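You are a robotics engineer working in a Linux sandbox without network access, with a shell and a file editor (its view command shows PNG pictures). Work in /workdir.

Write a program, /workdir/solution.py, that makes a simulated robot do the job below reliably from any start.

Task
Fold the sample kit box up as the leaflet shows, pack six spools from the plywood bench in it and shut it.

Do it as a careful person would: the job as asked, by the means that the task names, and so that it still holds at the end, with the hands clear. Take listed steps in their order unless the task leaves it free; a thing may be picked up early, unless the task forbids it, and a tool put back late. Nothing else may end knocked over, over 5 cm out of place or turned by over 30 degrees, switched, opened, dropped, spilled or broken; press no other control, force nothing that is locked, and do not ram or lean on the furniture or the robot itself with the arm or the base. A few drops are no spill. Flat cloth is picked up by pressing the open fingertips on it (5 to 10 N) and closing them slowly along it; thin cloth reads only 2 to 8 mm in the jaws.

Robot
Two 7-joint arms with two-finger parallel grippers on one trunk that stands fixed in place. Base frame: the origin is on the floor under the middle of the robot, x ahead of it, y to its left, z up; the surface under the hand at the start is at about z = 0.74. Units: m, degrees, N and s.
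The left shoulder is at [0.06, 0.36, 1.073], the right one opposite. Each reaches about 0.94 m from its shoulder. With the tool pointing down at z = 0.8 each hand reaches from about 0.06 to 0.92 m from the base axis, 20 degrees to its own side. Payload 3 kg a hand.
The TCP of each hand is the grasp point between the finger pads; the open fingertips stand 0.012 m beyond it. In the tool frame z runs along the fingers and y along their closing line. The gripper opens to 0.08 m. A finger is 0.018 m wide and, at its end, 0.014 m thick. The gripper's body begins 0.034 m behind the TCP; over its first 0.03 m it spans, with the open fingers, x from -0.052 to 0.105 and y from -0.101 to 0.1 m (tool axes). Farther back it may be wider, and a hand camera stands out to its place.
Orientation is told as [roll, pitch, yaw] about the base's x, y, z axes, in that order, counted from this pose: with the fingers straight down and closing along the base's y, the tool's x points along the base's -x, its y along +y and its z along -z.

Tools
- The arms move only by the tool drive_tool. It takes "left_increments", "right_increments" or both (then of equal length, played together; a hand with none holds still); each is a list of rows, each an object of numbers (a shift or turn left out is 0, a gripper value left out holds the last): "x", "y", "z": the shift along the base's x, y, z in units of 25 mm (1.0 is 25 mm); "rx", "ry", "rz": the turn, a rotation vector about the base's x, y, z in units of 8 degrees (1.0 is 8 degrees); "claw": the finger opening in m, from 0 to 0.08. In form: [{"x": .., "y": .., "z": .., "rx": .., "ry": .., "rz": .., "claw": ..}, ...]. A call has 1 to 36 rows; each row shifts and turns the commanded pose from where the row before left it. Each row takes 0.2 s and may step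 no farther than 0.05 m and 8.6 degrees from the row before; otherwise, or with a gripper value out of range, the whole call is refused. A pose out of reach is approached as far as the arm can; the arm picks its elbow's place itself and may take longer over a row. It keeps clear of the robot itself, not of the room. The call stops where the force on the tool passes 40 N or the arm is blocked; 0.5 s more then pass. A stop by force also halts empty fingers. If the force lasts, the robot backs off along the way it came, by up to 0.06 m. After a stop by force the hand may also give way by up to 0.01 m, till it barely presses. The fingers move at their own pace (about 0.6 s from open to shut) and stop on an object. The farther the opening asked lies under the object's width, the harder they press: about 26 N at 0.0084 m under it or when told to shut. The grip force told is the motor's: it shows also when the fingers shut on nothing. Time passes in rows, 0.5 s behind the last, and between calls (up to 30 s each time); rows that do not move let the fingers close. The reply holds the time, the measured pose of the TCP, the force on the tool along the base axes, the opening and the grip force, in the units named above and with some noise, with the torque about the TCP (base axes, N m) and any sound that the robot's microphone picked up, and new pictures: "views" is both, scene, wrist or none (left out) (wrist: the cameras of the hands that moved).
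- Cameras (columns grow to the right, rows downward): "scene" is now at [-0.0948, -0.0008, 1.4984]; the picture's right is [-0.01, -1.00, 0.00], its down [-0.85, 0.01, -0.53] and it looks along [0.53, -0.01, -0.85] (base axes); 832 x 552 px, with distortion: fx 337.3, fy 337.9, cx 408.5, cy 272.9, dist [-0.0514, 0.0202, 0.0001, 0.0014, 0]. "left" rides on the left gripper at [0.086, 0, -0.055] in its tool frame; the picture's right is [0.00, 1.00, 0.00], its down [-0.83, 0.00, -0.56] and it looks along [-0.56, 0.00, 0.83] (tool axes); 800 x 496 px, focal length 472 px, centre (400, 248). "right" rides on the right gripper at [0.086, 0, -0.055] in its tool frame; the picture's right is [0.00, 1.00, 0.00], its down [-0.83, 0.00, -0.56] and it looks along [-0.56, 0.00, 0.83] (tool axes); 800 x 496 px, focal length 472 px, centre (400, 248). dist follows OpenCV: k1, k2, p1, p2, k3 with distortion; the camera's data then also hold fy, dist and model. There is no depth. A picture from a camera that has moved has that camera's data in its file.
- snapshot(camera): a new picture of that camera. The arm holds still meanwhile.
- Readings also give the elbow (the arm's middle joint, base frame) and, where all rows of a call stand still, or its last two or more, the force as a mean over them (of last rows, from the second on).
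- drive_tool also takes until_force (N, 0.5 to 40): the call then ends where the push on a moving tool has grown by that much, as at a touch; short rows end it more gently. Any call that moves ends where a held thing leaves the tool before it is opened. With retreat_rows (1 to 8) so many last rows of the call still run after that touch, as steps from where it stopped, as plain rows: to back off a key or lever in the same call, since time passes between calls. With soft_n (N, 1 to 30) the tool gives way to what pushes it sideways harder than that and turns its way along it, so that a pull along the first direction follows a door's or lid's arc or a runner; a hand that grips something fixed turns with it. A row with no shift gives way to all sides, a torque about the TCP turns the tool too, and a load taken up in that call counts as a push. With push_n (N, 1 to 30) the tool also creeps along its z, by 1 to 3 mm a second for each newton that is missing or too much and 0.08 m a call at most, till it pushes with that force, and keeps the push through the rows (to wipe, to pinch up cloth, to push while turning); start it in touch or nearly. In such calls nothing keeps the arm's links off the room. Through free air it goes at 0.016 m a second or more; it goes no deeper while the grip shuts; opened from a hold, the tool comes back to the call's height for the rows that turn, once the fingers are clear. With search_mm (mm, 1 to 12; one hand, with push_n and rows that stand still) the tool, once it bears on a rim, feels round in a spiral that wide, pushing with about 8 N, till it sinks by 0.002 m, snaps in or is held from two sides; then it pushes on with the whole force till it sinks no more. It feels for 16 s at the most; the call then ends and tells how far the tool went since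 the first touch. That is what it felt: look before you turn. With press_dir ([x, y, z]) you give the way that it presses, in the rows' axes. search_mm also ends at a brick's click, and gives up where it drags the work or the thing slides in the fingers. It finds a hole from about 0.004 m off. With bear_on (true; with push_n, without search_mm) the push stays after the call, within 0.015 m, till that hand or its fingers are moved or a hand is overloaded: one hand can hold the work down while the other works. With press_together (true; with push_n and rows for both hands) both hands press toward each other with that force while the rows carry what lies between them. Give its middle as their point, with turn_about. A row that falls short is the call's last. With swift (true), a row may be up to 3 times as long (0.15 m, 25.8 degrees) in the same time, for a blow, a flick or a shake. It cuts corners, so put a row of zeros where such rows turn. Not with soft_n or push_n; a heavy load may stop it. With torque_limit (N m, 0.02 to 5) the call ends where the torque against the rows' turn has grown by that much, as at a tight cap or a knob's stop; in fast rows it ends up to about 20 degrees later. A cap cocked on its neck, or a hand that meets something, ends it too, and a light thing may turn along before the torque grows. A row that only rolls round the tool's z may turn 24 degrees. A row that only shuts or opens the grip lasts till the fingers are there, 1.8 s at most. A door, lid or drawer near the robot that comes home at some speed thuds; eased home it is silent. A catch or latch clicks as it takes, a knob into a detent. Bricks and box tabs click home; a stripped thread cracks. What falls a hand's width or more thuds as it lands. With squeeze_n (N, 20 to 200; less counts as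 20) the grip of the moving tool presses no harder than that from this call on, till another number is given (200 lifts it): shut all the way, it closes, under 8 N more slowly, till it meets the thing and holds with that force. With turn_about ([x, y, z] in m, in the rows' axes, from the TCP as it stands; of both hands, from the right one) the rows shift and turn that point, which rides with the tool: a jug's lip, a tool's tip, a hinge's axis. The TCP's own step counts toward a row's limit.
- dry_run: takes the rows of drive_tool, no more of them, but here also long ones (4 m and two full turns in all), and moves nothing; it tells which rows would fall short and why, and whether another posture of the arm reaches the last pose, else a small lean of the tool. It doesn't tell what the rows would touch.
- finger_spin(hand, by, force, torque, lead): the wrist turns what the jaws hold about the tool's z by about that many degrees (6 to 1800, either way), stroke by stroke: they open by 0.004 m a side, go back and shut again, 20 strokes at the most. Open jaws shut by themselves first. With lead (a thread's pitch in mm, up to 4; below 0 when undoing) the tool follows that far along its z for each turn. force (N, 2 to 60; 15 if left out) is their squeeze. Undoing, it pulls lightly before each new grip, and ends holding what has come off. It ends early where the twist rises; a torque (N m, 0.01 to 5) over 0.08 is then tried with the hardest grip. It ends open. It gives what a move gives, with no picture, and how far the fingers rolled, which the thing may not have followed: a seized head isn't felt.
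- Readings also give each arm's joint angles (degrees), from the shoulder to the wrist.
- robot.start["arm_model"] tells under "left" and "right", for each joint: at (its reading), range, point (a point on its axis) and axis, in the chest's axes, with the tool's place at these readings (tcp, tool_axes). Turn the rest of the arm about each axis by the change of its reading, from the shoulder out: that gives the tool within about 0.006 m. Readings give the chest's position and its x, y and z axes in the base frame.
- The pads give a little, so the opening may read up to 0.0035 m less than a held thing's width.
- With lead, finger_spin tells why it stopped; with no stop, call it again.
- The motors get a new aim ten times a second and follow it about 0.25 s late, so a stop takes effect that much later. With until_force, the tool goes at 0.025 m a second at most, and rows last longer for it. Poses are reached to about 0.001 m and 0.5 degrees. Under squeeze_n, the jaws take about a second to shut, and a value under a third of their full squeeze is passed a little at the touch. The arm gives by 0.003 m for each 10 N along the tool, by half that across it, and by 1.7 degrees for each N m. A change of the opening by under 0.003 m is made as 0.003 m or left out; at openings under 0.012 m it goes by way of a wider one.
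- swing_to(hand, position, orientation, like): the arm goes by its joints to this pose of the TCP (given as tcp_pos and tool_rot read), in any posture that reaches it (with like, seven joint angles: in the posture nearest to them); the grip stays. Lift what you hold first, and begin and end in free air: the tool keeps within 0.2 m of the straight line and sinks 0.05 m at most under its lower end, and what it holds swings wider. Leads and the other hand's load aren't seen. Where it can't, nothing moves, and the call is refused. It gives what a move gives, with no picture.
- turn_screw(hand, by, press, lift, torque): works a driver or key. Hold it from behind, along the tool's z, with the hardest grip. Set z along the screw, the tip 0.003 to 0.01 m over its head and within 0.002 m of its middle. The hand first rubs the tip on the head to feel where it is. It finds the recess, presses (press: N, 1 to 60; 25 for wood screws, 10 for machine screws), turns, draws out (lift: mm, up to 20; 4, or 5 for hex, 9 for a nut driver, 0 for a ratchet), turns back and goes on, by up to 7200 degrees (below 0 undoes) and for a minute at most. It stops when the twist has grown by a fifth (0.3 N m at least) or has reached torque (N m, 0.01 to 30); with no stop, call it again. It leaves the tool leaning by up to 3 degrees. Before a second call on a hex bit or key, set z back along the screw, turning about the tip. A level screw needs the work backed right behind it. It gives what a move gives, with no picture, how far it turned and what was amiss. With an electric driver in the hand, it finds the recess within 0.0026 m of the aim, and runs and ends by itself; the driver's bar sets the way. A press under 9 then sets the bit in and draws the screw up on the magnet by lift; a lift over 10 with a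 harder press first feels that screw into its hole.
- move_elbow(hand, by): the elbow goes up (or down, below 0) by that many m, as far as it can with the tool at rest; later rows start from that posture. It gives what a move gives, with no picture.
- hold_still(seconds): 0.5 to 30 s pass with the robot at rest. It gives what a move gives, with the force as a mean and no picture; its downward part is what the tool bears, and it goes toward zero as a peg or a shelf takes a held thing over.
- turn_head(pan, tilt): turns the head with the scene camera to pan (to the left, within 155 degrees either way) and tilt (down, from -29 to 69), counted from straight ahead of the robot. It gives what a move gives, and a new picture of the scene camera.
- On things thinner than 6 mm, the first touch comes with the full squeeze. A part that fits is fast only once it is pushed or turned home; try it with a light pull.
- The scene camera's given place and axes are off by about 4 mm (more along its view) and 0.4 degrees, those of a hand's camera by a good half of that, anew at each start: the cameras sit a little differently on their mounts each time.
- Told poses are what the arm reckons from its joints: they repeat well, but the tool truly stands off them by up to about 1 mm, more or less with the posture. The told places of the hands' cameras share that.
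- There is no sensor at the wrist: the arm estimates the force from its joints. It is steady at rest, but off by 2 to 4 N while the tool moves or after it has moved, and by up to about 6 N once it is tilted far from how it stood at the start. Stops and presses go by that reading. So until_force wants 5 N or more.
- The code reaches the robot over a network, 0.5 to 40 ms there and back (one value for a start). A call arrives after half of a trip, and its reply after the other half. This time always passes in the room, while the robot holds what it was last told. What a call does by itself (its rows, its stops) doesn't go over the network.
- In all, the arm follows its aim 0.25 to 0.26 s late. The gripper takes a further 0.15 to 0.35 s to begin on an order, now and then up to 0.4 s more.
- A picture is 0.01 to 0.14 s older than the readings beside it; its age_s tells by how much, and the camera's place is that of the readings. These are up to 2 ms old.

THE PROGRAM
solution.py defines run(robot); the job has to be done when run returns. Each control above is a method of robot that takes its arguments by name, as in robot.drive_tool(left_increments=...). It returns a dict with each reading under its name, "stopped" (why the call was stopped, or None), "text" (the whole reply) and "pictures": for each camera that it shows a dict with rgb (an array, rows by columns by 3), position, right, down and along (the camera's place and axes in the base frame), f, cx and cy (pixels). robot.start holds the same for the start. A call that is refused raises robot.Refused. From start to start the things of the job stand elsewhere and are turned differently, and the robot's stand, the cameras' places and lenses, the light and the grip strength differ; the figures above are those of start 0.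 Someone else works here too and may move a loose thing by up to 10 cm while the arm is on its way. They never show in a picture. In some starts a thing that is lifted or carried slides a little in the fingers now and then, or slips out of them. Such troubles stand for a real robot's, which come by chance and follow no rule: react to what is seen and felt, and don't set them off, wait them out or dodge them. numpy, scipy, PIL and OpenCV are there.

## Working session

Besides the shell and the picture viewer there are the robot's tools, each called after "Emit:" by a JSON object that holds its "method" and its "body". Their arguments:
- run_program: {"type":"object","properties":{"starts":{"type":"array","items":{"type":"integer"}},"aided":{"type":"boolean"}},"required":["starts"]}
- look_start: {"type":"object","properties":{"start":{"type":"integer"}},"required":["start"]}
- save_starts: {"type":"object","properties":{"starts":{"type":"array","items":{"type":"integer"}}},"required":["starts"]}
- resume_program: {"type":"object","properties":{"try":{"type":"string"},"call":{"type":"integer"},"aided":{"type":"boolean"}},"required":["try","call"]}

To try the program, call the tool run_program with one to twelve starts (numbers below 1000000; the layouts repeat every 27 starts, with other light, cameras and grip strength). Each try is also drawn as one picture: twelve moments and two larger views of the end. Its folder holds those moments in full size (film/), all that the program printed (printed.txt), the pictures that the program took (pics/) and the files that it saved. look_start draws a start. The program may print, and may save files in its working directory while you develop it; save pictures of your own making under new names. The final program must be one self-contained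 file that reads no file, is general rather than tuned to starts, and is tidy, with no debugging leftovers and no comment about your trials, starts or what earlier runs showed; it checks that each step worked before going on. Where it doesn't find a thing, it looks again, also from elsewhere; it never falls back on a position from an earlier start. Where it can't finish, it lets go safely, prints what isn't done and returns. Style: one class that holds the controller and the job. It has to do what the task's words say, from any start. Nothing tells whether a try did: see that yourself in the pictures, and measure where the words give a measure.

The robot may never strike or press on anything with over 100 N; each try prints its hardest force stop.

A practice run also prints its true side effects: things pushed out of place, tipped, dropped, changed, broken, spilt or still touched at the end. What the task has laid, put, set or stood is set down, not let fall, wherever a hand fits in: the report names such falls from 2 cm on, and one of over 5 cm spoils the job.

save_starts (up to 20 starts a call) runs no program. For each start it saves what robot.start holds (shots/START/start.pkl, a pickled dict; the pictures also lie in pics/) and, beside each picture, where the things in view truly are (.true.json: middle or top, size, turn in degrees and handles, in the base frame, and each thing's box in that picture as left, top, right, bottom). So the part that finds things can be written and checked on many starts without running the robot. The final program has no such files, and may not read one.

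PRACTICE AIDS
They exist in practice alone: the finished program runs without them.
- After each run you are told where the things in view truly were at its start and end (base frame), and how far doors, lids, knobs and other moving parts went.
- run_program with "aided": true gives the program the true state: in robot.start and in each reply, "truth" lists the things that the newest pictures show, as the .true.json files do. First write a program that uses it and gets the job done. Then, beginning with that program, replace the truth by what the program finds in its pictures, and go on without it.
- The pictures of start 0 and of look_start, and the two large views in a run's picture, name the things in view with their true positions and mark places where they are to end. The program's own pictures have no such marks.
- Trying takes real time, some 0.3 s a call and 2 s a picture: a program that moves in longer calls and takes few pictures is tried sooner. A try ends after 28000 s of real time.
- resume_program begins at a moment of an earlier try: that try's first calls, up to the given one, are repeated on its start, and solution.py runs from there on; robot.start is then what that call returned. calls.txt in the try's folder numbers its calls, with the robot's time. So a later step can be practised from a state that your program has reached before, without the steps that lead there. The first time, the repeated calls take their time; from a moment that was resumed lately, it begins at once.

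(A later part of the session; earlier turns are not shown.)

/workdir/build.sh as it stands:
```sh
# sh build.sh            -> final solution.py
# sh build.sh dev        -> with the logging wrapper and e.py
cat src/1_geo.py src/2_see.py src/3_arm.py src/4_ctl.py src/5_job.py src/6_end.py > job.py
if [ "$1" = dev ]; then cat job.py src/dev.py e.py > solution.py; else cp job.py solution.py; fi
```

```bash
cd /workdir && cat src/5_job.py src/6_end.py
```

```text
    # ------------------------------------------------------------ finding the things

    def set_parks(self):
        self.parks = {hand: np.array([max(self.box[0], 470), self.box[1] + 250 * SIGN[hand],
                                      self.box[2] + 250]) for hand in HANDS}

    def find_blank(self):
        """Finds the flat blank, and from several views of it how the cameras sit on the robot."""
        for attempt in range(3):
            views = self.photograph()
            guesses = [np.r_[x, y, 740, heading, np.zeros(len(NAMES) - 1)]
                       for x in (400, 550) for y in (-100, 100) for heading in (-15, 15)]
            if self.fit_box(views, [max((search(views[:1], guess, ()) for guess in guesses),
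                                        key=lambda x: x[0])[1]], calibrate=True):
                break
            self.parks = {hand: self.aims[hand][0] + (0, 60 * SIGN[hand], 20) for hand in HANDS}
            self.park()
        else:
            raise Failed("the flat box was not found")
        self.leaflet = edge_points(self.box)[:, 0].max() + 5
        self.set_parks()
        self.park()
        near = self.parks["left"][0] - self.box[0]
        views = []
        for u, v, z, heading in ((near, 170, 200, 0), (near, 190, 190, 60), (near, 170, 180, 120)):
            self.go({hand: [Pose(turn(Z, -self.box[3]) @ (u, s * v, z),
                                 upright(-s * heading - self.box[3]))]
                     for hand, s in SIGN.items()}, step=45)
            views += self.photograph(HANDS)
        self.park()
        self.views = self.photograph()
        self.mounts = {name: np.zeros(6) for name in CAMERAS}
        self.require(self.fit_box(views + self.views, [self.box], calibrate=True),
                     "the box was not seen well")

    def find_spools(self):
        """Lists the spools that the newest views show on the bench and in the box."""
        found = []
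        for view in self.views:
            for score, top in spools_in(view, self.box[:3] + (20, 0, SPOOL_HEIGHT), (300, 480), 2):
                if self.is_packed(top):
                    sight = view["position"] - top
                    top = top + sight * 2 * HALF / sight[2]
                found.append((score + 0.2 * (view["name"] != "scene"), top))
        self.spools = []
        for _, top in sorted(found, key=lambda x: -x[0]):
            if all(norm(top - other) > 38 for other in self.spools):
                self.spools.append(top)

    def is_packed(self, top):
        u, v, _ = self.in_box(top)
        return -70 < u < 72 and abs(v) < 94

    # ------------------------------------------------------------ the tray

    def take_edge(self, hand, edge, inward, axes, holder, push):
        """Sets the shut fingers on the bench and slides them against a flat panel's cut edge.

        The other hand goes down its path meanwhile. Gives where the edge is and the height at
        which the fingertips just touch the bench.
        """
        outside = Pose(np.array([*edge, 0.0]) - 19 * inward, axes, 0)
        self.go({hand: [shifted(outside, z=62), shifted(outside, z=8, step=20),
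                        shifted(outside, z=2, step=1.5), shifted(outside, z=-2, step=0.8)],
                 OTHER[hand]: holder})
        if self.script is not None:
            return np.array([*edge, 0.0])
        level = self.here(hand).tip[2] - 0.5
        self.require(abs(level) < 3.5, "the fingers did not reach the bench")
        outside = shifted(outside, z=level)
        self.go({hand: [shifted(outside, *inward)]})
        idle, advance = self.force(hand) @ inward, 5.0
        while advance < 16:
            self.go({hand: [shifted(outside, *(advance * inward))]}, step=2)
            felt = idle - self.force(hand) @ inward
            if felt > push:
                return outside.tip + inward * ((self.here(hand).tip - outside.tip) @ inward + FINGER)
            advance += min((push + 2.5 - felt) / 3.3, 2)
        raise Stopped("the card's edge was not felt")

    def fold_side(self, hand, u, attempt):
        """Pries a side up by its edge, gets a finger behind it and bends it well over."""
        s, name, holder = SIGN[hand], f"{hand} side", OTHER[hand]
        hinge, level = 94.0, 0.0
        hold = pressing(Pose((u, -s * 50, 3), across(holder, 12), 50), 8)

        def at(angle, radius, off=HALF, lower=0, lean=0):
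            axes = upright(0, -s * lean)
            corner = (u, s * (hinge + radius * cos(angle) + off * sin(angle)),
                      level + HALF + radius * sin(angle) - off * cos(angle) - lower)
            return Pose(corner + s * FINGER * axes[:, 1], axes, 0)

        def over(angle):
            return at(angle, 33, lean=np.interp(angle, (80, 120), (0, 18)))

        self.go({hand: [Pose((u, s * 158, 75), upright(0), 0)], holder: hold[:1]}, step=45)
        self.look_before_touching()
        if self.angle(name) < 10:
            _, edge, level = self.take_edge(hand, (u, s * 137.4), -s * Y, upright(0), hold,
                                            5.5 + 1.5 * attempt)
            hinge = abs(edge) - 43.4
            self.go({hand: [at(angle, 39.9 - 0.4 * attempt, 0.65) for angle in range(3, 40, 3)]},
                    step=4, hold=4)
            self.go({hand: [at(24, 45), at(12, 46), at(3, 46)]}, step=10)
            self.look({name: 15})
            self.require(self.angle(name) > 8, f"the {name} slipped off the finger")
            start, hinge = 12, 94.0
        else:
            start = min(self.angle(name), 80) - 3
            low = at(start - 6, 47, lower=4 * (start > 20))
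            self.go({hand: [shifted(low, z=60), shifted(low, z=20), shifted(low, z=10), low],
                     holder: hold})
        path = [at(angle, 42.4, lower=np.interp(angle, (12, 50, 80), (7, 5, 9)))
                for angle in np.arange(start, 81, 6)]
        end = 155 + 4 * attempt * (start > 60)
        self.go({hand: path + [over(angle) for angle in (90, 100, 110, 120, 128, 133, 138, 143, 148,
                                                         152, end)]}, step=7)
        self.wait(10)
        self.go({hand: [over(135), over(120), over(100), Pose((u, s * 135, 40), upright(0)),
                        Pose((u, s * 150, 80), upright(0))]}, step=20)
        self.go({holder: self.lifted(holder, 80)})

    def fold_ears(self, hand, ends, hold_at, attempt):
        """Grips the ears of one side in turn and swings them in about their creases."""
        s, holder = SIGN[hand], OTHER[hand]
        if hold_at == "lid":
            hold = pressing(Pose((170, -s * 80, 3), across(holder, 12), 50), 6)
        else:
            hold = pressing(Pose((-115, -s * 78, 3), upright(90 * s, -12, Y), 0), 7)

        def at(e, angle, claw, out=0, z=26):
            radius = 40 if e > 0 else 45
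            return Pose((e * (68.3 + radius * cos(angle)), s * (94 - radius * sin(angle)), z)
                        + out * np.array([e * sin(angle), s * cos(angle), 0]),
                        upright(-s * (angle if e > 0 else 180 - angle)), claw)

        for i, end in enumerate(ends):
            e = 1 if end == "back" else -1
            start = max(self.angle(f"{hand} {end} ear"), 0)
            wide = 16 if start < 10 else 0
            if i == 0:
                self.go({hand: [at(e, start, 44, wide, 75)], holder: hold[:1]}, step=45)
                self.look_before_touching()
                self.go({holder: hold})
            self.go({hand: [at(e, start, 44, wide, 70)]
                     + [at(e, start, claw, wide * share) for claw, share in
                        ((44, 1), (30, 0.6), (14, 0.25), (0, 0.12), (0, 0.06), (0, 0))]}, hold=1)
            self.require(0.8 < self.opening(hand) < 6, f"the {hand} {end} ear is not in the grip")
            last = 150 + 5 * attempt * (start > 60)
            self.go({hand: [at(e, angle, 0) for angle in np.linspace(start, last, 20)]})
            self.wait(4)
            self.go({hand: [at(e, angle, 0) for angle in np.linspace(last, 100, 8)[1:]]
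                     + [at(e, 100, 16)] * 3 + [at(e, 100, 16, 0, 70)]})
        self.go({holder: self.lifted(holder, 80)})

    def roll_front(self, hand, heading, attempt):
        """Pries the front up, rolls it in over the ears and pinches its tabs into their slots."""
        s, holder = SIGN[hand], OTHER[hand]
        hold = pressing(Pose((50, -s * 8, 5), turn(Y, 28) @ upright(s * heading), 30), 8)
        axes, v, offset, level = across(hand, 0), s * 50, 0.0, 0.0

        def at(point, claw=0):
            return Pose((point[0] + offset - FINGER - claw / 2, v, point[1] + level), axes, claw)

        def under(wall, top, out):
            return front_point(wall, top, top, 41.5 + out) - (0, 11)

        def astride(inner, along, spare):
            u, z = front_point(90, 90, inner, along)
            return at((u + FINGER, z), u + 73.5 + spare)

        self.go({hand: [Pose((-182, v, 80), axes, 0)], holder: hold[:1]}, step=45)
        self.look_before_touching()
        if self.angle("front wall") < 15:
            edge, _, level = self.take_edge(hand, (-164.5, v), X, axes, hold, 5.5 + 1.5 * attempt)
            offset = edge + 163.2
            self.go({hand: [at(front_point(wall, min(0.7 * wall, 12), min(0.6 * wall, 11),
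                                           np.interp(wall, (0, 25), (38.3, 40)) - 0.4 * attempt, 0.65))
                            for wall in [*np.arange(1, 15, 1.5), *range(16, 57, 3)]]},
                    step=7, hold=3)
            top, axes = front_point(55, 12, 11, 40, 0.65), across(hand, 12)
            self.go({hand: [at(top + (-8, 2)), at(top + (-24, 0)), at(under(19, 0, 9) + (0, 30)),
                            at(under(19, 0, 9))]}, step=20)
            self.look({"front wall": 19, "wall top": 3, "inner wall": 0})
            self.require(self.angle("front wall") > 11, "the front slipped off the finger")
            offset = 0.0
        else:
            axes = across(hand, 12)
            low = at(under(19, 0, 9))
            self.go({hand: [shifted(low, z=60), shifted(low, z=20), shifted(low, z=10), low],
                     holder: hold})
        self.go({hand: [at(under(wall, top, -1), np.clip(2 * (wall - 40), 0, 40)) for wall, top in
                        ((19, 2), (22, 4), (26, 7), (32, 9), (38, 10), (44, 10), (50, 10), (56, 10),
                         (62, 10), (68, 11))]
                 + [at(front_point(wall, top, 10, 32), 40) for wall, top in
                    ((74, 12), (80, 13), (86, 14), (90, 17))]
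                 + [at(front_point(90, top, 14, along), 40) for top, along in
                    ((24, 32), (32, 33), (40, 34), (50, 35), (60, 36), (68, 37), (76, 38))]}, step=7)
        self.go({hand: [astride(inner, along, 3) for inner, along in
                        ((0, 28), (10, 30), (20, 32), (30, 34), (40, 35), (50, 36), (60, 37),
                         (66, 37))]}, step=3)
        self.go({hand: [astride(66, 37, 0)._replace(claw=0)]}, hold=3)
        home = astride(90, 36, 0)._replace(claw=0)
        self.go({hand: [home]}, step=2, hold=3)
        pinched = self.opening(hand)
        self.go({hand: [home._replace(claw=24)] * 5 + [shifted(home, z=60, claw=24)]})
        self.require(pinched < 13, "the inner wall's tabs did not reach their slots")
        self.press_front(hand, holder)

    def press_front(self, hand, holder=None):
        """Presses on the top of the rolled front until its tabs are home."""
        pose = Pose((-65, SIGN[hand] * 45, 46), across(hand, 12), 0)
        self.go({hand: [shifted(pose, z=28)] * 3 + [shifted(pose, z=6), shifted(pose, z=-9, step=2)]},
                hold=3)
        self.go({hand: self.lifted(hand, 90)})
        if holder:
            self.go({holder: self.lifted(holder, 90)})

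    # ------------------------------------------------------------ the lid

    @staticmethod
    def on_floor(hand):
        return pressing(Pose((-30, SIGN[hand] * 12, 3), upright(0, -9, Y), 70), 7)

    def raise_back(self, hand):
        """Tips the tray to get a hand under the lid, which then bends the back wall up."""
        s, holder = SIGN[hand], OTHER[hand]
        pivot = np.array([-72.85, 0, 0])

        def tipped(angle, claw, z=0):
            tilt = turn(Y, -angle)
            return Pose(pivot + tilt @ ((-68.3, -s * 10, 20 + z) - pivot),
                        tilt @ across(holder, 10), claw)

        waiting = behind_lid(hand, 46, 165)
        self.go({holder: [tipped(0, 30, 60)], hand: [shifted(waiting, z=50)]}, step=45)
        self.look_before_touching()
        self.go({holder: [tipped(0, 30, 45), tipped(0, 30), tipped(0, 16), tipped(0, 0)],
                 hand: [waiting]}, hold=3)
        self.require(6 < self.opening(holder) < 13, "the front wall is not in the grip")
        self.go({holder: [tipped(angle, 0, 0.5) for angle in np.linspace(0, 23, 7)]})
        self.go({hand: [behind_lid(hand, 46)]})
        shares = np.linspace(0, 1, 9)[1:]
        self.go({holder: [tipped(23 * (1 - share), 0, -3 * share ** 4) for share in shares],
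                 hand: [behind_lid(hand, 46 + 4 * share) for share in shares]}, step=10)
        self.go({hand: [behind_lid(hand, wall) for wall in np.linspace(50, 94, 9)]}, step=12)
        self.wait(3)
        self.go({hand: [behind_lid(hand, wall) for wall in np.linspace(90, 36, 6)]
                 + [behind_lid(hand, 36, 165)]}, step=20)
        self.go({holder: [tipped(0, 0)] + [tipped(0, 30)] * 3 + [tipped(0, 30, 70)],
                 hand: [behind_lid(hand, 36, 165)] * 4 + [shifted(behind_lid(hand, 36, 165), z=50)]})

    def fold_wing(self, hand, attempt):
        """Stands the lid up, sweeps its wing round with one finger and pinches it to the lid."""
        s, holder = SIGN[hand], OTHER[hand]
        hold = self.on_floor(holder)

        def at(inward, ahead, claw):
            return Pose((71.5 - ahead + claw / 2, s * (89.6 - inward), 96.5), fork(hand), claw)

        def on_wing(angle, radius):
            return (-radius * cos(angle) - HALF * sin(angle), radius * sin(angle) - HALF * cos(angle))

        wall = min(self.angle("back wall"), 60) - 5
        self.go({hand: [shifted(behind_lid(hand, wall, 160), z=50)], holder: [shifted(hold[0], z=20)]},
                step=45)
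        self.look_before_touching()
        self.go({hand: [behind_lid(hand, wall, 160), behind_lid(hand, wall)], holder: hold})
        self.go({hand: [behind_lid(hand, angle) for angle in np.linspace(wall, 90, 9)]}, step=12)
        path = [at(-29, -8, 0)]
        for angle, radius, give, claw in ((12, 29, 10, 0), (25, 29, 10, 0), (38, 30, 10, 10),
                                          (50, 31, 9, 20), (62, 32, 8, 30), (74, 33, 7, 40),
                                          (85, 34, 6, 40)):
            inward, ahead = on_wing(angle, radius)
            path.append(at(inward, ahead + give - FINGER, claw))
        self.go({hand: path}, step=4)
        path = []
        for angle, radius, give, spare in ((100, 22, 5, 14), (110, 22, 4, 10), (120, 23, 3, 6),
< truncated lines 279-317 >
...ripped]}, step=12, hold=4)
        self.require(0.8 < self.opening(clamp) < 6, "the lid is not in the grip")
        above = shifted(behind(0, 28, 0), u=10, z=45)
        self.go({hand: self.lifted(hand, 70) + [
            Pose((-60, -s * 40, 150), upright(0), 0), Pose((-50, -s * 40, 260), upright(45 * s), 0),
            above]}, step=45)
        self.go({hand: [shifted(behind(0, 28, 0), u=10)]})
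        self.go({hand: [behind(*values) for values in ((12, 28, 0), (25, 28, 0), (38, 29, 10),
                                                       (50, 30, 20), (62, 31, 30), (74, 33, 40),
                                                       (85, 34, 40))]}, step=4)
        bent = astride(100)
        self.go({hand: [astride(90), bent]}, step=3)
        self.wait(4)
        self.go({hand: [shifted(bent, u=-10, z=14, claw=55), shifted(bent, u=-20, z=26, claw=80),
                        shifted(bent, u=-20, z=30), shifted(bent, u=-20, z=60)]})
        self.go({clamp: [gripped._replace(claw=80)] * 2 + [shifted(gripped, u=40, z=-5, claw=80),
                         Pose((165, s * 98, 100), fork(clamp)), Pose((165, s * 165, 100), fork(clamp)),
                         Pose((150, s * 175, 150), fork(clamp))]})

    def shut_lid(self, hand):
        """Pushes the lid over with one finger while the other bends the flap in behind the front."""
        s, holder = SIGN[hand], OTHER[hand]

        def at(rear, claw, pitch):
            u, z = rear - unit(pitch) * claw / 2
            return Pose((u, -s * 20, z), turn(Y, -pitch) @ across(hand, 0), claw)

        def pushing(slope):
            if slope <= 90:
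                rear = lid_point(slope, 0, 133, -HALF) - (0, np.interp(slope, (50, 70), (3, 14)))
            else:
                rear = lid_point(90, slope - 90, np.interp(slope, (90, 150), (119, 115)), -HALF)
            return at(rear, 70, np.interp(slope, (120, 157), (0, 4)))

        def tucking(slope, flap, along, u=0, z=0):
            front = (lid_point(90, slope - 90, 133) + along * unit(slope + flap)
                     + HALF * unit(slope + flap - 90))
            below = (lid_point(90, slope - 90, 0, -HALF) - front) @ unit(slope - 90)
            pitch = np.degrees(np.arcsin(below / 48)) + slope - 180
            return at(front + 48 * unit(pitch) + (u, z), 48, pitch)

        def on_lid(z, claw=80, pitch=0):
            return at(np.array([-17, z]), claw, pitch)

        def backing(u, out=66, z=37):
            return Pose((u, -s * out, z), fork(holder, 62, -12), 0)

        corner = Pose((-76, -s * 86, 54), fork(holder, 58), 0)
        slope = np.clip(self.angle("back wall") + self.angle("lid"), 45, 80)
        start = shifted(pushing(slope), u=25)
        self.go({hand: [Pose((130, s * 110, 265), start.axes, 70), shifted(start, z=90)],
                 holder: [shifted(corner, z=50)]}, step=45)
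        self.look_before_touching()
        self.go({hand: [start], holder: [shifted(corner, z=6), shifted(corner, step=2),
                                         shifted(corner, z=-7, step=2)]})
        self.go({hand: [pushing(angle) for angle in (*np.linspace(slope, 90, 7), *range(97, 154, 7),
                                                     157)]}, step=12)
        self.go({holder: [shifted(corner, z=1, step=3), shifted(corner, v=-s * 54, z=21),
                          backing(0, 160, 70), backing(105, 140, 55), backing(105)]})
        self.look({"back wall": 90, "lid": 66})
        self.require(self.angle("lid") > 45, "the lid slipped off the finger")
        self.go({holder: [backing(87)]}, step=4)
        self.go({hand: [tucking(157, 55, 27)] * 2 + [tucking(157, 65, 27), tucking(157, 75, 27, 1)]},
                step=3)
        self.go({hand: [tucking(157, 85, 26, 2), tucking(158, 95, 25, 3, -1),
                        tucking(159, 108, 24, 4, -2)],
                 holder: [backing(86), backing(85), backing(84)]}, step=3)
        tucked = tucking(168, 105, 19, 4, -2)
        self.go({hand: [tucking(162, 108, 23, 4, -2), tucking(165, 107, 21, 4, -2), tucked]}, step=3)
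        self.go({hand: [shifted(tucked, u=-8)], holder: [backing(87)]}, step=3)
        self.go({hand: [on_lid(59, 56, 9), on_lid(56, 64, 6), on_lid(53, 72, 3), on_lid(51)]}, step=5)
        self.go({hand: [on_lid(42)]}, step=3)
        self.wait(8)
        self.go({holder: [backing(102), backing(105, 150, 70)]})
        self.go({hand: [on_lid(60)._replace(step=5), on_lid(110)]})

    # ------------------------------------------------------------ the spools

    def obstacles(self, without):
        """Points on the box and on the spools but one, in the box frame."""
        rim = SPOOL_RADIUS * np.c_[unit(np.arange(0, 360, 12)).T, np.zeros(30)]
        points = [edge_points(self.box, shrink) for shrink in (1, 0.8, 0.6, 0.4, 0.2)]
        points += [top + rim for top in self.spools if top is not without]
        return self.in_box(np.concatenate(points))

    def ways_to_move(self, top, goal):
        """Hands, and headings to take the spool and to set it down at, that leave the hand room."""
        points, start = self.obstacles(top), self.in_box(top)

        def room(spool, heading, claw):
            return hand_room(Pose(spool - GRIP_DEPTH * Z, upright(heading), claw), points)

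        takes = {heading: room(start, heading, 58) for heading in range(-180, 180, 15)}
        puts = {heading: room(goal, heading, 49) for heading in (-135, -45, 45, 135)}
        takes = [heading for heading in takes if takes[heading] >= min(4, max(takes.values()))]
        puts = [heading for heading in puts if puts[heading] >= min(0.5, max(puts.values()) - 1)]
        for hand in sorted(HANDS, key=lambda hand: -SIGN[hand] * start[1]):
            easy = -45 * SIGN[hand]
            for put in sorted(puts, key=lambda heading: abs(heading - easy)):
                for take in sorted(takes, key=lambda x: abs(x - put) + 0.5 * abs(x - easy))[:2]:
                    yield hand, top, take, goal, put

    def move_spool(self, hand, top, take, goal, put):
        """Takes a spool by its upper flange and sets it down with its top at goal (box frame)."""
        grip = Pose(self.in_box(top) - GRIP_DEPTH * Z, upright(take), 58)
        self.go({hand: [shifted(grip, z=85)]}, step=45)
        if self.script is None:
            seen = [place for _, place in spools_in(self.photograph([hand])[0], top, (60, 60), 1)
                    if norm(place - top) < 10]
            self.require(seen, "the spool is not where it was")
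            grip = grip._replace(tip=self.in_box(seen[0]) - GRIP_DEPTH * Z)
        self.go({hand: [shifted(grip, z=22)]})
        self.go({hand: [grip]}, step=5, until_force=8)
        self.require(self.here(hand).tip[2] < grip.tip[2] + 3, "a finger met something")
        self.go({hand: [grip._replace(claw=0)]})
        self.require(38 < self.opening(hand) < 47, "the spool is not in the grip")
        self.carrying = True
        way = [shifted(grip, z=54, claw=None)]
        (u, v, height), place = way[0].tip, Pose(goal - GRIP_DEPTH * Z, upright(put))
        if abs(goal[1]) < 94:
            if u > -10:
                out = np.sign(v) * max(abs(v), 215)
                way += [Pose((u, out, height), grip.axes), Pose((-23, out, height), grip.axes)]
            way.append(Pose((-23, goal[1], height), place.axes))
        way.append(Pose((*goal[:2], height), place.axes))
        self.go({hand: way}, step=25)
        self.require(self.opening(hand) > 38, "the spool has slipped out of the grip")
        if self.script is None:
            self.photograph([hand])
        landed = self.lower_spool(hand, place)
        if not landed:
            self.go({hand: way[::-1]}, step=25)
            self.lower_spool(hand, grip._replace(claw=None))
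        self.carrying = False
        rest = self.here(hand)._replace(claw=49)
        self.go({hand: [shifted(rest, z=0.5)] * 3 + [shifted(rest, z=25, step=10), shifted(rest, z=90)]})
        if landed and abs(goal[1]) < 94:
            self.go({hand: [Pose((-23, goal[1], 125), rest.axes)]})
        self.require(landed, "the spool's place was not free")

    def lower_spool(self, hand, place):
        """Lowers the spool until it bears on something; tells whether that is as low as meant."""
        self.go({hand: [shifted(place, z=-2)]}, step=5, until_force=6)
        return self.here(hand).tip[2] < place.tip[2] + 11

    def free_edge(self, hand):
        """The u at which the fingers have most room beside this side, and the spools in their way."""
        def in_way(u):
            return [top for top in self.spools
                    if norm(np.maximum(abs(self.in_box(top)[:2] - (u, 158 * SIGN[hand]))
                                       - (11, 21), 0)) < SPOOL_RADIUS + 4]

        return min(((u, in_way(u)) for u in (0, 12, -12, 24, -24, 36, -36)), key=lambda x: len(x[1]))

    def move_aside(self, top):
        """Stands a spool on a free spot of the bench a little farther from the box."""
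        u, v, z = self.in_box(top)
        others = [self.in_box(other) for other in self.spools if other is not top]
        spots = [np.array([u + ahead, np.sign(v) * out, z])
                 for out in range(220, 301, 20) for ahead in range(-80, 81, 20)
                 if -60 < (turn(Z, self.box[3]) @ (u + ahead, np.sign(v) * out, 0))[0] < 180]
        self.require(spots, "there is no free spot for a spool")
        goal = max(spots, key=lambda spot: min([75] + [norm(spot - other) for other in others])
                   - 0.1 * norm(spot - (u, v, z)))
        self.perform(self.move_spool, self.ways_to_move(top, goal))

    def pack_one(self):
        packed = [self.in_box(top) for top in self.spools if self.is_packed(top)]
        loose = [top for top in self.spools if not self.is_packed(top)]
        free = [np.array([u, v, SPOOL_HEIGHT + 2 * HALF]) for u, v in PLACES
                if all(norm(other[:2] - (u, v)) > 30 for other in packed)]
        self.require(loose and free, "no more spools were found")
        top = min(loose, key=lambda top: norm(self.in_box(top) - free[0]))
        self.perform(self.move_spool, self.ways_to_move(top, free[0]))

    # ------------------------------------------------------------ the order of the job

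    def see_to(self, name, done, work, hoped, tries=4):
        """Works at a step until the pictures show it done. hoped guesses the angles it leaves."""
        for attempt in range(tries):
            if done():
                return
            try:
                work(attempt)
            except (Stopped, self.robot.Refused) as trouble:
                print(f"{name}: {trouble}")
                self.back_off()
            self.look_around(hoped)
        if not done():
            raise Failed(name)

    def look_around(self, hoped):
        """Looks at box and spools from the parks, and from farther out if that is not enough."""
        for outward in (0, 60, -40):
            try:
                if outward:
                    self.travel([({hand: (self.parks[hand] + (0, outward * SIGN[hand], 40),
                                          self.aims[hand][1], None) for hand in HANDS}, 45)])
                self.look(hoped)
                self.find_spools()
                if len(self.spools) >= 6 or self.angle("lid") > 30:
                    break
            except Stopped as trouble:
                print(f"While looking: {trouble}")
        self.set_parks()
        self.park()

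    def work_at_side(self, hand, attempt):
        u, in_way = self.free_edge(hand)
        if in_way:
            self.move_aside(in_way[0])
        else:
            self.perform(self.fold_side, [(hand, u, attempt)])

    def steps(self):
        """The job in the leaflet's order: name, test of the result, work, angles hoped for."""
        def past(angle, *creases):
            return lambda: all(self.angle(crease) >= angle for crease in creases)

        def hands_by_heading():
            return sorted(HANDS, key=lambda hand: SIGN[hand] * self.box[3])

        for hand in HANDS:
            side, ears = f"{hand} side", [f"{hand} back ear", f"{hand} front ear"]
            yield (f"clearing the {side}", lambda: not self.free_edge(hand)[1],
                   lambda n: self.move_aside(self.free_edge(hand)[1][0]), {})
            yield (f"folding the {side}", past(82, side), lambda n: self.work_at_side(hand, n),
                   {side: 87, **dict.fromkeys(ears, -13)})
        for hand in HANDS:
            ears = [f"{hand} back ear", f"{hand} front ear"]
            yield (f"folding the {hand} ears", past(78, *ears),
                   lambda n: self.perform(self.fold_ears, [
                       (hand, [ear.split()[1] for ear in ears if self.angle(ear) < 78], place, n)
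                       for place in ("lid", "front")]), dict.fromkeys(ears, 86))
        yield ("rolling the front in", past(75, *FRONT),
               lambda n: self.perform(self.roll_front, [
                   (hand, heading, n) for hand in hands_by_heading() for heading in (0,)]),
               dict.fromkeys(FRONT, 90))
        lid = {"back wall": 44, "lid": 5}
        yield ("raising the back wall", past(30, "back wall"),
               lambda n: self.perform(self.raise_back, [(hand,) for hand in hands_by_heading()[::-1]]),
               lid)
        wings = {hand: f"{hand} wing" for hand in HANDS}

        def flat_wings():
            return [hand for hand in hands_by_heading() if self.angle(wings[hand]) < 80]

        def wing_step(left_over):
            return ("folding a wing of the lid", lambda: len(flat_wings()) <= left_over,
                    lambda n: self.perform(self.fold_wing, [(hand, n) for hand in flat_wings()]),
                    {**lid, **{wings[hand]: self.angle(wings[hand]) for hand in HANDS}})

        yield wing_step(1)
        yield ("folding the flap", past(48, "flap"),
               lambda n: self.perform(self.fold_flap, [(OTHER[hand], hand) for hand in flat_wings()]),
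               {**lid, "flap": 60})
        yield wing_step(0)
        for count in range(1, 7):
            yield (f"packing spool {count}", lambda: sum(map(self.is_packed, self.spools)) >= count,
                   lambda n: self.pack_one(), lid)
        yield ("shutting the lid",
               lambda: self.angle("back wall") + self.angle("lid") > 174 and self.angle("flap") > 70,
               lambda n: self.perform(self.shut_lid, [(hand,) for hand in hands_by_heading()]),
               {"back wall": 88, "lid": 94, "flap": 85})

    def run(self):
        try:
            self.find_blank()
            self.find_spools()
            for step in self.steps():
                self.see_to(*step)
            print("The box is folded, packed and shut.")
        except (Failed, Stopped, self.robot.Refused) as trouble:
            self.back_off()
            print(f"Not done: {trouble}, and all that follows it.")


def run(robot):
    BoxPacker(robot).run()
```

```bash
cd /workdir && sed -n 272,335p src/5_job.py; echo ------; cat kin2.py; echo ------; sed -n 1,80p dev.py
```

```text
                                          (50, 31, 9, 20), (62, 32, 8, 30), (74, 33, 7, 40),
                                          (85, 34, 6, 40)):
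            inward, ahead = on_wing(angle, radius)
            path.append(at(inward, ahead + give - FINGER, claw))
        self.go({hand: path}, step=4)
        path = []
        for angle, radius, give, spare in ((100, 22, 5, 14), (110, 22, 4, 10), (120, 23, 3, 6),
                                           (130, 23, 2, 2), (138, 23, 1, 0), (145, 23, 0, 0)):
            inward, ahead = on_wing(angle, radius)
            path.append(at(inward + 1, ahead + give, ahead + HALF + spare))
        self.go({hand: path}, step=3)
        self.go({hand: [path[-1]._replace(claw=10.5 - 2 * attempt)]}, hold=3)
        self.wait(4)
        self.go({hand: [at(17, 30, 60), at(17, 35, 80), at(17, 35, 80), at(-60, 35, 80)]})
        self.go({holder: self.lifted(holder, 90)})

    def fold_flap(self, hand, clamp):
        """One hand clamps the upright lid by its flat wing; the other bends the flap forward."""
        s, hold = SIGN[clamp], self.on_floor(hand)
        crease = np.array([79, 177.0])

        def under(wall, claw, out=92):
            u, z = lid_point(wall, 0, 108, -HALF)
            return Pose((u - claw / 2, s * out, z - np.interp(wall, (70, 86), (9, 0))),
                        fork(clamp), claw)

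        def on_flap(angle, radius):
            return crease + radius * unit(90 + angle) + HALF * unit(angle)

        def at(point, claw):
            return Pose((point[0], s * 64, point[1]), across(hand, 12), claw)

        def behind(angle, radius, claw):
            return at(on_flap(angle, radius) + (FINGER + claw / 2, 0), claw)

        def astride(angle):
            claw = crease[0] + HALF + 16 - on_flap(angle, 24)[0]
            return at(on_flap(angle, 24) + (claw / 2, -1), claw)

        wall = min(self.angle("back wall"), 60) - 5
        self.go({clamp: [shifted(under(wall, 80, 165), z=30)], hand: [shifted(hold[0], z=20)]}, step=45)
        self.look_before_touching()
        self.go({clamp: [under(wall, 80, 160), under(wall, 80)], hand: hold})
        gripped = Pose((79, s * 85, 151), fork(clamp), 0)
        self.go({clamp: [under(angle, 80) for angle in np.linspace(wall, 70, 5)]
                 + [under(78, 50, 88), under(85, 20, 85), gripped]}, step=12, hold=4)
        self.require(0.8 < self.opening(clamp) < 6, "the lid is not in the grip")
        above = shifted(behind(0, 28, 0), u=10, z=45)
        self.go({hand: self.lifted(hand, 70) + [
            Pose((-60, -s * 40, 150), upright(0), 0), Pose((-50, -s * 40, 260), upright(45 * s), 0),
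            above]}, step=45)
        self.go({hand: [shifted(behind(0, 28, 0), u=10)]})
        self.go({hand: [behind(*values) for values in ((12, 28, 0), (25, 28, 0), (38, 29, 10),
                                                       (50, 30, 20), (62, 31, 30), (74, 33, 40),
                                                       (85, 34, 40))]}, step=4)
        bent = astride(100)
        self.go({hand: [astride(90), bent]}, step=3)
        self.wait(4)
        self.go({hand: [shifted(bent, u=-10, z=14, claw=55), shifted(bent, u=-20, z=26, claw=80),
                        shifted(bent, u=-20, z=30), shifted(bent, u=-20, z=60)]})
        self.go({clamp: [gripped._replace(claw=80)] * 2 + [shifted(gripped, u=40, z=-5, claw=80),
                         Pose((165, s * 98, 100), fork(clamp)), Pose((165, s * 165, 100), fork(clamp)),
                         Pose((150, s * 175, 150), fork(clamp))]})

------
"kinematic check of all steps on the known layouts"
import sys,pickle,json,time
from job import *
np.set_printoptions(suppress=True,linewidth=220,precision=0)
class Kin:
    class Refused(Exception): pass
    def __init__(s,i):
        s.start=pickle.load(open('shots/%d/start.pkl'%i,'rb')); s.arms={h:make_arm(s.start,h) for h in HANDS}; s.q={h:np.array([s.start[h+'_joint angles']]) for h in HANDS}; s.t=0
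        s.cmd={h:[x[0] for x in forward(s.arms[h],s.q[h])[:2]] for h in HANDS}
    def read(s):
        r={'stopped':None}
        for h in HANDS:
            p,R=s.cmd[h]; r[h+'_tcp_pos']=p/1000; r[h+'_tool_rot']=Rotation.from_matrix(R@DOWN).as_euler('xyz',degrees=True); r[h+'_joint angles']=s.q[h][0]; r[h+'_opening']=0.04; r[h+'_wrist_force']=np.zeros(3)
        return r
    def put(s,h,p,R,q): s.cmd[h]=[p,R]; s.q[h]=q
class K(BoxPacker):
    def perform(s,step,variants,show=True):
        t0=time.time(); best=None; out=[]
        for a in variants:
            paths=s.rehearse(step,a); m,post=s.plan(paths); out.append('%s:%.0f'%(a[0][0]+''.join(str(x)[:4]+',' for x in a[1:] if isinstance(x,(str,int))),m))
            if best is None or m>best[0]+2: best=m,post,paths,a
            if m>12 and not ALL: break
        m,post,paths,a=best; L={}; txt=''
        for h,path in paths.items():
            q=post[h][None]; M=[]; L[h]=[]; Q=[]; d=abs(q-s.joints(h)).max()
            for p,R in path:
                q=follow(s.arms[h],q,p,R); mm,l=s.margins(h,q); M.append(np.r_[mm[:,0],30-10*norm(forward(s.arms[h],q)[0][0]-p)]); L[h].append(l[0]); Q.append(q[0])
            M=np.array(M); k=M.min(0).argmin(); Q=np.array(Q); j=np.minimum(Q-s.arms[h]['limits'][:,0],s.arms[h]['limits'][:,1]-Q).min(0).argmin()
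            txt+=' | %s %s %.0f @%d%% d%.0f'%(h[0],['q%d'%(j+1),'own','bench','leaf','side','reach'][k],M.min(),100*M[:,k].argmin()/len(M),d)
            if VERB: txt+=str(Q[M[:,k].argmin()])
            s.robot.put(h,*path[-1],q)
        if len(L)==2:
            g=gaps(np.array(L['left']),np.array(L['right']),slice(5,None),slice(5,None)); g[...,-2:,-2:]=1e9; i=np.unravel_index(g.argmin(),g.shape); txt+=' | arms %.0f @%d%% %d/%d'%(g.min()-25,100*i[0]/len(g),i[1]+5,i[2]+5)
        s.reading=s.robot.read(); s.aims={h:s.measured(h) for h in HANDS}
        RES.setdefault(step.__name__,[]).append((m,I,'%s %.1fs'%(' '.join(out),time.time()-t0)+txt))
        if step.__name__=='move_spool':
            s.spools=[x if x is not a[1] else s.box[:3]+turn(Z,s.box[3])@a[3] for x in s.spools]
        if step.__name__=='fold_wing': s.box[SLOT[a[0]+' wing']]=90
    def see_to(s,name,done,work,hoped,tries=4):
        for _ in range(3 if 'clear' in name else 1):
            if done(): break
            work(0)
        for k,v in hoped.items():
            if 'wing' not in k: s.box[SLOT[k]]=v
RES={}; ALL='all' in sys.argv; VERB='v' in sys.argv
for I in [int(x) for x in sys.argv[1:] if x.isdigit()] or range(14):
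    r=Kin(I); j=K(r); T=json.load(open('shots/%d/pics/000_scene.true.json'%I))['things']; b=[x for x in T if x['name']=='sample kit box'][0]
    j.box[:4]=b['centre'][0]*1000,b['centre'][1]*1000,740,b['yaw']+90; j.spools=[np.array([*x['centre'][:2],0.764])*1000 for x in T if x['name']=='spool']
    j.leaflet=edge_points(j.box)[:,0].max()+5; j.set_parks()
    for h in HANDS:
        R=upright(-120*SIGN[h]); q=r.q[h]; p0=r.cmd[h][0]
        for k in np.linspace(0,1,16): q=follow(r.arms[h],q,p0+k*(j.parks[h]-p0),upright(-120*SIGN[h]*k))
        r.put(h,j.parks[h],R,q)
    j.reading=r.read(); j.aims={h:j.measured(h) for h in HANDS}
    for st in j.steps(): j.see_to(*st)
for k,v in RES.items():
    print('==',k,len(v),np.array(sorted(x[0] for x in v))[:14])
    for x in sorted(v)[:(99 if 'full' in sys.argv else 5)]:
        if x[0]<14 or 'full' in sys.argv: print('   %3.0f #%d %s'%x)
------
import numpy as np, os, sys, json
from scipy.spatial.transform import Rotation as Rot
np.set_printoptions(suppress=True,linewidth=200)
R0=np.diag([-1.,1,-1])
def rpy(r,p,y): return Rot.from_euler('xyz',[r,p,y],degrees=True).as_matrix()@R0
def rot(ax,a): return Rot.from_rotvec(np.radians(a)*np.array(ax,float)).as_matrix()
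X,Y,Z=np.eye(3)
def AB(n): return n if ' ' not in n and n!='lid' else {'lid':'LID','lid flap':'FLAP','wall top':'TOP','inner wall':'IN','front wall':'FW','back wall':'BW'}.get(n,''.join(w[0] for w in n.split()))
class Abort(Exception): pass
class Log:
    "records every call and its readings"
    def __init__(s,r): s._r=r; s.start=r.start; s.Refused=r.Refused; s.L=[('start',{},s.keep(r.start))]
    def keep(s,d): return {k:v for k,v in d.items() if k!='pictures'}
    def __getattr__(s,n):
        def f(**k):
            d=getattr(s._r,n)(**k); s.L.append((n,k,s.keep(d))); return d
        return f
    def save(s):
        import pickle; pickle.dump(s.L,open('log.pkl','wb'))
class C:
    def __init__(s,robot,o=(0.395,-0.0222),yaw=5.8):
        s.r=robot; s.last=robot.start; s.rec=[]
        s.cmd={h:s.pose(h) for h in ('left','right')}
        if isinstance(getattr(robot,'cmd',None),dict): s.cmd={h:(p.copy(),R@R0) for h,(p,R) in robot.cmd.items()}
        s.o=np.array([o[0],o[1],0.74]); s.B=rot(Z,yaw)
    def pose(s,h):
        return np.array(s.last[h+'_tcp_pos']), rpy(*s.last[h+'_tool_rot'])
    def tip(s,h):
        p,R=s.pose(h); return np.round(1000*s.B.T@(p+0.012*R[:,2]-s.o),1)
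    def wrist(s,h):
        import pickle
        if not hasattr(s,'am'): s.am=s.r.start.get('arm_model') or pickle.load(open('/workdir/shots/0/start.pkl','rb'))['arm_model']
        m=s.am[h]; q=np.array(s.last[h+'_joint angles'])-m['at']; p=np.array(m['point'][4])
        for i in (3,2,1,0): p=rot(m['axis'][i],q[i])@(p-m['point'][i])+m['point'][i]
        return np.round(1000*s.B.T@(p+s.last['chest position']-s.o)), np.round(1000*s.B.T@(s.last[h+'_elbow']-s.o)), np.round(s.last[h+'_joint angles'])
    def arms(s):
        if 'left_elbow' not in s.last: return
        for h in ('left','right'): print('     ',h,'wrist %s elbow %s q %s'%s.wrist(h))
    def force(s,h): return s.B.T@np.array(s.last[h+'_wrist_force'])
    def ang(s,n):
        for x in s.last.get('truth') or []:
            if 'now' in x and AB(x['name'][15:])==n: return x['now']
    def w(s,uvz,R):
        R=s.B@R
        return s.o+s.B@np.array(uvz)/1000-0.012*R[:,2],R
    def go(s,left=None,right=None,step=0.03,turn=7,hold=0,may_stop=False,tries=2,**k):
        # each: list of (uvz_mm of the tip, R in box frame, claw)
        P={h:p for h,p in (('left',left),('right',right)) if p}
        rows={h:[] for h in P}; way=[]
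        for i in range(max(map(len,P.values()))):
            D={}; st=step; s.rec.append(('go',{h:p[min(i,len(p)-1)][:2] for h,p in P.items()}))
            for h,p in P.items():
                q=p[min(i,len(p)-1)]; t,R=s.w(q[0],q[1]); p0,Ra=s.cmd[h]; st=min(st,q[3]/1000) if len(q)>3 else st
                D[h]=(t-p0,Rot.from_matrix(R@Ra.T).as_rotvec(degrees=True),q[2] if len(q)>2 else None); s.cmd[h]=(t,R)
            n=int(max(max(1,np.ceil(np.linalg.norm(d)/st-1e-6),np.ceil(np.linalg.norm(w)/turn)) for d,w,_ in D.values()))
            for h,(d,w,c) in D.items():
                row=dict(zip(['x','y','z','rx','ry','rz'],map(float,list(d/n/0.025)+list(w/n/8))))
                if c is not None: row['claw']=c/1000
                rows[h]+=[row]*n
            way+=[i]*n
        for h in rows: rows[h]+=[{}]*hold
        way+=[way[-1]]*hold; N=len(way)
        for a in range(0,N,36):
            kk=dict(k)
            if a+36<N: kk.pop('views',None)
            s.last=s.r.drive_tool(**{h+'_increments':r[a:a+36] for h,r in rows.items()},**kk)
            if s.last['stopped'] or 'out of reach' in s.last['text']:
                print('STOP',s.last['stopped']); old=dict(s.cmd)
                for h in s.cmd: s.cmd[h]=s.pose(h)
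                if 'left the tool' in s.last['stopped'] and tries:
                    i=way[a+int(s.last['stopped'].split('row ')[1].split()[0])-1]; s.rep()
                    Q={h:P[h][min(i,len(P[h])-1):] if h in P else [(1000*s.B.T@(old[h][0]+0.012*old[h][1][:,2]-s.o),s.B.T@old[h][1],None,3)] for h in old}
                    return s.go(**Q,step=step,turn=turn,hold=hold,tries=tries-1,**k)
                if not may_stop: s.rep(); s.arms(); s.snap('scene'); raise Abort
                break
        s.rep(P)
        return s.last
    def swing(s,h,t,R,psi):
        p,Rr=s.w(t,R)
        if 'left_joint angles' not in s.last: s.go(**{h:[(t,R)]},turn=8.5); s.rec[-1]+=(psi,); return
```

View /workdir/start0/pics/000_scene.png

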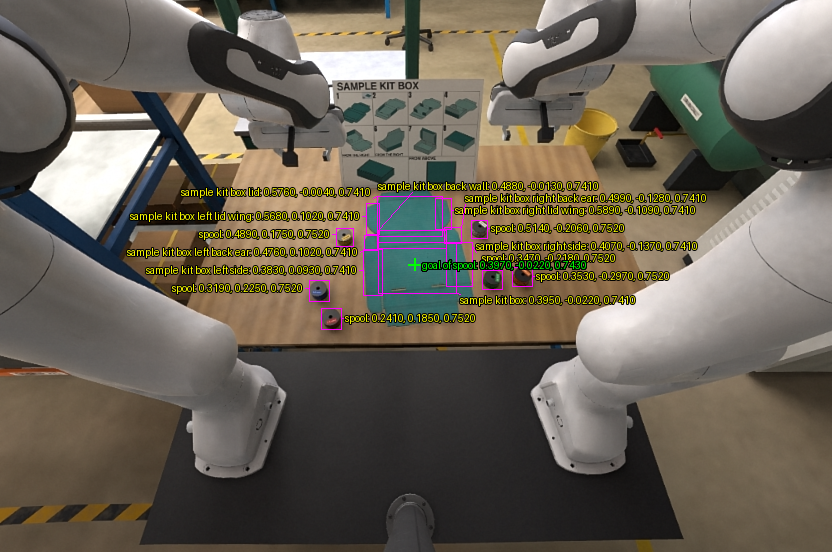

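```bash
cd /workdir && sh build.sh && export OMP_NUM_THREADS=1 && (python3 kin2.py 0 1 2 3 4 5 6 > tmp/ka.txt 2>&1 & python3 kin2.py 7 8 9 10 11 12 13 > tmp/kb.txt 2>&1; wait); cut -c1-230 tmp/ka.txt tmp/kb.txt
```

```text
== fold_side 14 [15. 15. 15. 15. 15. 15. 15. 15. 15. 15. 15. 15. 15. 15.]
== fold_ears 14 [ 4.  9. 11. 17. 17. 22. 25. 25. 25. 25. 25. 25. 25. 25.]
     4 #4 rlid,0,:4 rfron,0,:-0 1.7s | l reach 30 @2% d12 | r q4 4 @54% d125 | arms 40 @31% 9/10
     9 #0 rlid,0,:9 rfron,0,:-0 1.5s | l reach 30 @5% d23 | r q4 9 @54% d124 | arms 15 @27% 6/9
    11 #6 llid,0,:11 lfron,0,:-0 1.7s | l q4 11 @54% d105 | r reach 30 @4% d95 | arms 13 @28% 9/6
== roll_front 7 [ 8. 14. 17. 18. 18. 18. 18.]
     8 #2 r0,0,:8 l0,0,:-8 1.1s | l q2 26 @44% d96 | r q4 20 @15% d56 | arms 8 @66% 6/6
    14 #0 r0,0,:2 l0,0,:14 1.2s | l reach 24 @45% d17 | r reach 30 @1% d77 | arms 14 @77% 10/7
== raise_back 7 [11. 25. 25. 25. 25. 25. 25.]
    11 #5 l:-1 r:11 0.9s | l reach 30 @45% d173 | r leaf 11 @71% d157 | arms 98 @67% 9/5
== fold_wing 14 [-2. 14. 15. 15. 17. 25. 25. 25. 25. 25. 25. 25. 25. 25.]
    -2 #5 l0,:-2 0.5s | l q4 14 @0% d31 | r side -2 @0% d119 | arms 73 @59% 10/9
== fold_flap 7 [10. 14. 18. 19. 20. 20. 25.]
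    10 #0 lrigh,:10 0.6s | l q7 10 @23% d119 | r reach 30 @81% d62 | arms 37 @64% 9/11
    14 #1 rleft,:14 0.7s | l reach 30 @1% d138 | r side 29 @98% d102 | arms 37 @64% 11/9
== move_spool 42 [-39. -26. -21. -12.  -7.  -5.   1.   2.   7.   8.  10.  12.  15.  16.]
   -39 #4 r45,45,:-46 r30,45,:-46 r-45,-45,:-46 r-30,-45,:-46 r135,135,:-45 r120,135,:-45 r-135,-135,:-39 r-120,-135,:-41 l-45,-45,:-43 l-60,-45,:-43 l-135,-135,:-43 l-120,-135,:-43 l45,45,:-43 l30,45,:-43 l135,135,:-43 l120,135,:
   -26 #0 l-45,-45,:-42 l-60,-45,:-42 l-135,-135,:-40 l-120,-135,:-43 l45,45,:-46 l30,45,:-42 l135,135,:-42 l120,135,:-42 r45,45,:-26 r30,45,:-26 r-45,-45,:-26 r-30,-45,:-26 r135,135,:-26 r120,135,:-26 r-135,-135,:-26 r-120,-135,:
   -21 #5 r45,45,:-21 r30,45,:-21 r-45,-45,:-21 r-30,-45,:-21 r135,135,:-21 r120,135,:-21 r-135,-135,:-21 r-120,-135,:-21 l-45,-45,:-26 l-60,-45,:-26 l-135,-135,:-26 l-120,-135,:-26 l45,45,:-26 l30,45,:-26 l135,135,:-26 l120,135,:
   -12 #6 r45,45,:-23 r30,45,:-23 r-45,-45,:-23 r-30,-45,:-23 r135,135,:-23 r120,135,:-23 r-135,-135,:-23 r-120,-135,:-23 l-45,-45,:-12 l-60,-45,:-12 l-135,-135,:-12 l-120,-135,:-12 l45,45,:-12 l30,45,:-12 l135,135,:-12 l120,135,:
    -7 #6 l-45,-45,:-7 l-60,-45,:-7 l135,135,:-8 l120,135,:-11 r-45,-45,:-35 r-30,-45,:-35 r135,135,:-35 r120,135,:-35 1.0s | l q4 -7 @36% d96
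== shut_lid 7 [12. 12. 12. 12. 12. 12. 12.]
    12 #5 r:12 l:12 1.3s | l q4 12 @49% d94 | r reach 30 @86% d33 | arms 12 @46% 11/9
    12 #3 r:12 0.7s | l reach 30 @52% d106 | r reach 30 @17% d32 | arms 12 @45% 11/9
    12 #6 r:-4 l:12 0.8s | l reach 30 @88% d32 | r reach 30 @52% d93 | arms 12 @45% 9/11
    12 #0 r:12 0.7s | l q4 29 @48% d150 | r reach 30 @90% d32 | arms 12 @45% 11/9
    12 #1 r:12 0.8s | l reach 29 @8% d82 | r q2 19 @77% d35 | arms 12 @45% 11/9
== fold_side 14 [15. 15. 15. 15. 15. 15. 15. 15. 15. 15. 15. 15. 15. 15.]
== fold_ears 14 [-16.   5.   8.  11.  11.  25.  25.  25.  25.  25.  25.  25.  25.  25.]
   -16 #11 rlid,0,:-16 rfron,0,:-45 1.7s | l reach 30 @2% d10 | r q4 -16 @53% d80 | arms 40 @30% 9/10
     5 #9 rlid,0,:5 rfron,0,:-19 1.7s | l reach 30 @1% d10 | r q4 5 @54% d83 | arms 40 @32% 9/10
     8 #8 rlid,0,:8 rfron,0,:-1 1.7s | l reach 30 @10% d11 | r q4 8 @54% d84 | arms 40 @32% 9/10
    11 #12 rlid,0,:11 rfron,0,:-0 1.6s | l reach 30 @90% d13 | r q4 11 @55% d118 | arms 40 @33% 9/10
    11 #10 rlid,0,:11 rfron,0,:-0 1.7s | l reach 30 @2% d13 | r q4 11 @54% d118 | arms 40 @32% 9/10
== roll_front 7 [ 5.  7. 10. 18. 18. 18. 18.]
     5 #11 r0,0,:-25 l0,0,:5 1.2s | l reach 27 @14% d10 | r reach 30 @98% d97 | arms 5 @77% 10/7
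     7 #9 r0,0,:7 l0,0,:3 1.0s | l reach 30 @98% d63 | r q4 7 @42% d94 | arms 16 @65% 6/6
    10 #7 r0,0,:10 l0,0,:10 1.2s | l reach 30 @16% d115 | r reach 30 @42% d7 | arms 10 @77% 7/10
== raise_back 7 [25. 25. 25. 25. 25. 25. 25.]
== fold_wing 14 [ 9. 12. 20. 25. 25. 25. 25. 25. 25. 25. 25. 25. 25. 25.]
     9 #13 r0,:9 0.5s | l q3 9 @31% d92 | r reach 26 @97% d45 | arms 67 @59% 7/10
    12 #11 r0,:12 0.4s | l q3 12 @32% d153 | r reach 29 @2% d168 | arms 73 @59% 9/10
== fold_flap 7 [24. 24. 25. 25. 25. 25. 25.]
== move_spool 42 [-8. -7. -4.  4.  7.  8.  8. 13. 17. 18. 18. 21. 22. 22.]
    -8 #12 r45,45,:-8 r30,45,:-7 r-45,-45,:-10 r-30,-45,:-11 r135,135,:-8 r120,135,:-7 r-135,-135,:-13 r-120,-135,:-50 l-45,-45,:-518 l-60,-45,:-517 l-135,-135,:-515 l-120,-135,:-514 l45,45,:-515 l30,45,:-517 l135,135,:-514 l120,1
    -7 #11 r-45,-45,:-7 r-30,-45,:-8 l-45,-45,:-45 l-60,-45,:-45 0.9s | r own -7 @17% d43
    -4 #10 r45,45,:-19 r30,45,:-20 r-45,-45,:-18 r-30,-45,:-19 r135,135,:-19 r120,135,:-18 r-135,-135,:-25 r-120,-135,:-26 l-45,-45,:-4 l-60,-45,:-4 l-135,-135,:-4 l-120,-135,:-4 l45,45,:-4 l30,45,:-4 l135,135,:-4 l120,135,:-30 2.
     4 #9 r-45,-45,:-2 r-30,-45,:-2 r135,135,:2 r120,135,:4 l-45,-45,:-37 l-60,-45,:-37 l135,135,:-37 l120,135,:-37 0.9s | r q4 20 @17% d197
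     7 #12 r45,45,:7 r30,45,:7 r-45,-45,:6 r-30,-45,:6 r135,135,:6 r120,135,:6 r-135,-135,:5 r-120,-135,:-20 l-45,-45,:-160 l-60,-45,:-161 l-135,-135,:-161 l-120,-135,:-159 l45,45,:-152 l30,45,:-153 l135,135,:-160 l120,135,:-229 2
== shut_lid 7 [12. 12. 12. 12. 12. 12. 13.]
    12 #9 r:12 0.7s | l reach 30 @52% d69 | r reach 25 @84% d38 | arms 12 @45% 11/9
    12 #7 r:-29 l:12 1.2s | l reach 28 @1% d27 | r reach 30 @52% d75 | arms 12 @45% 9/11
    12 #12 l:12 0.5s | l reach 30 @72% d91 | r q4 14 @48% d81 | arms 12 @45% 9/11
    12 #8 l:12 0.6s | l reach 28 @18% d29 | r reach 29 @47% d78 | arms 12 @45% 9/11
    12 #10 l:12 0.7s | l reach 30 @72% d30 | r q4 20 @48% d103 | arms 12 @45% 9/11
```

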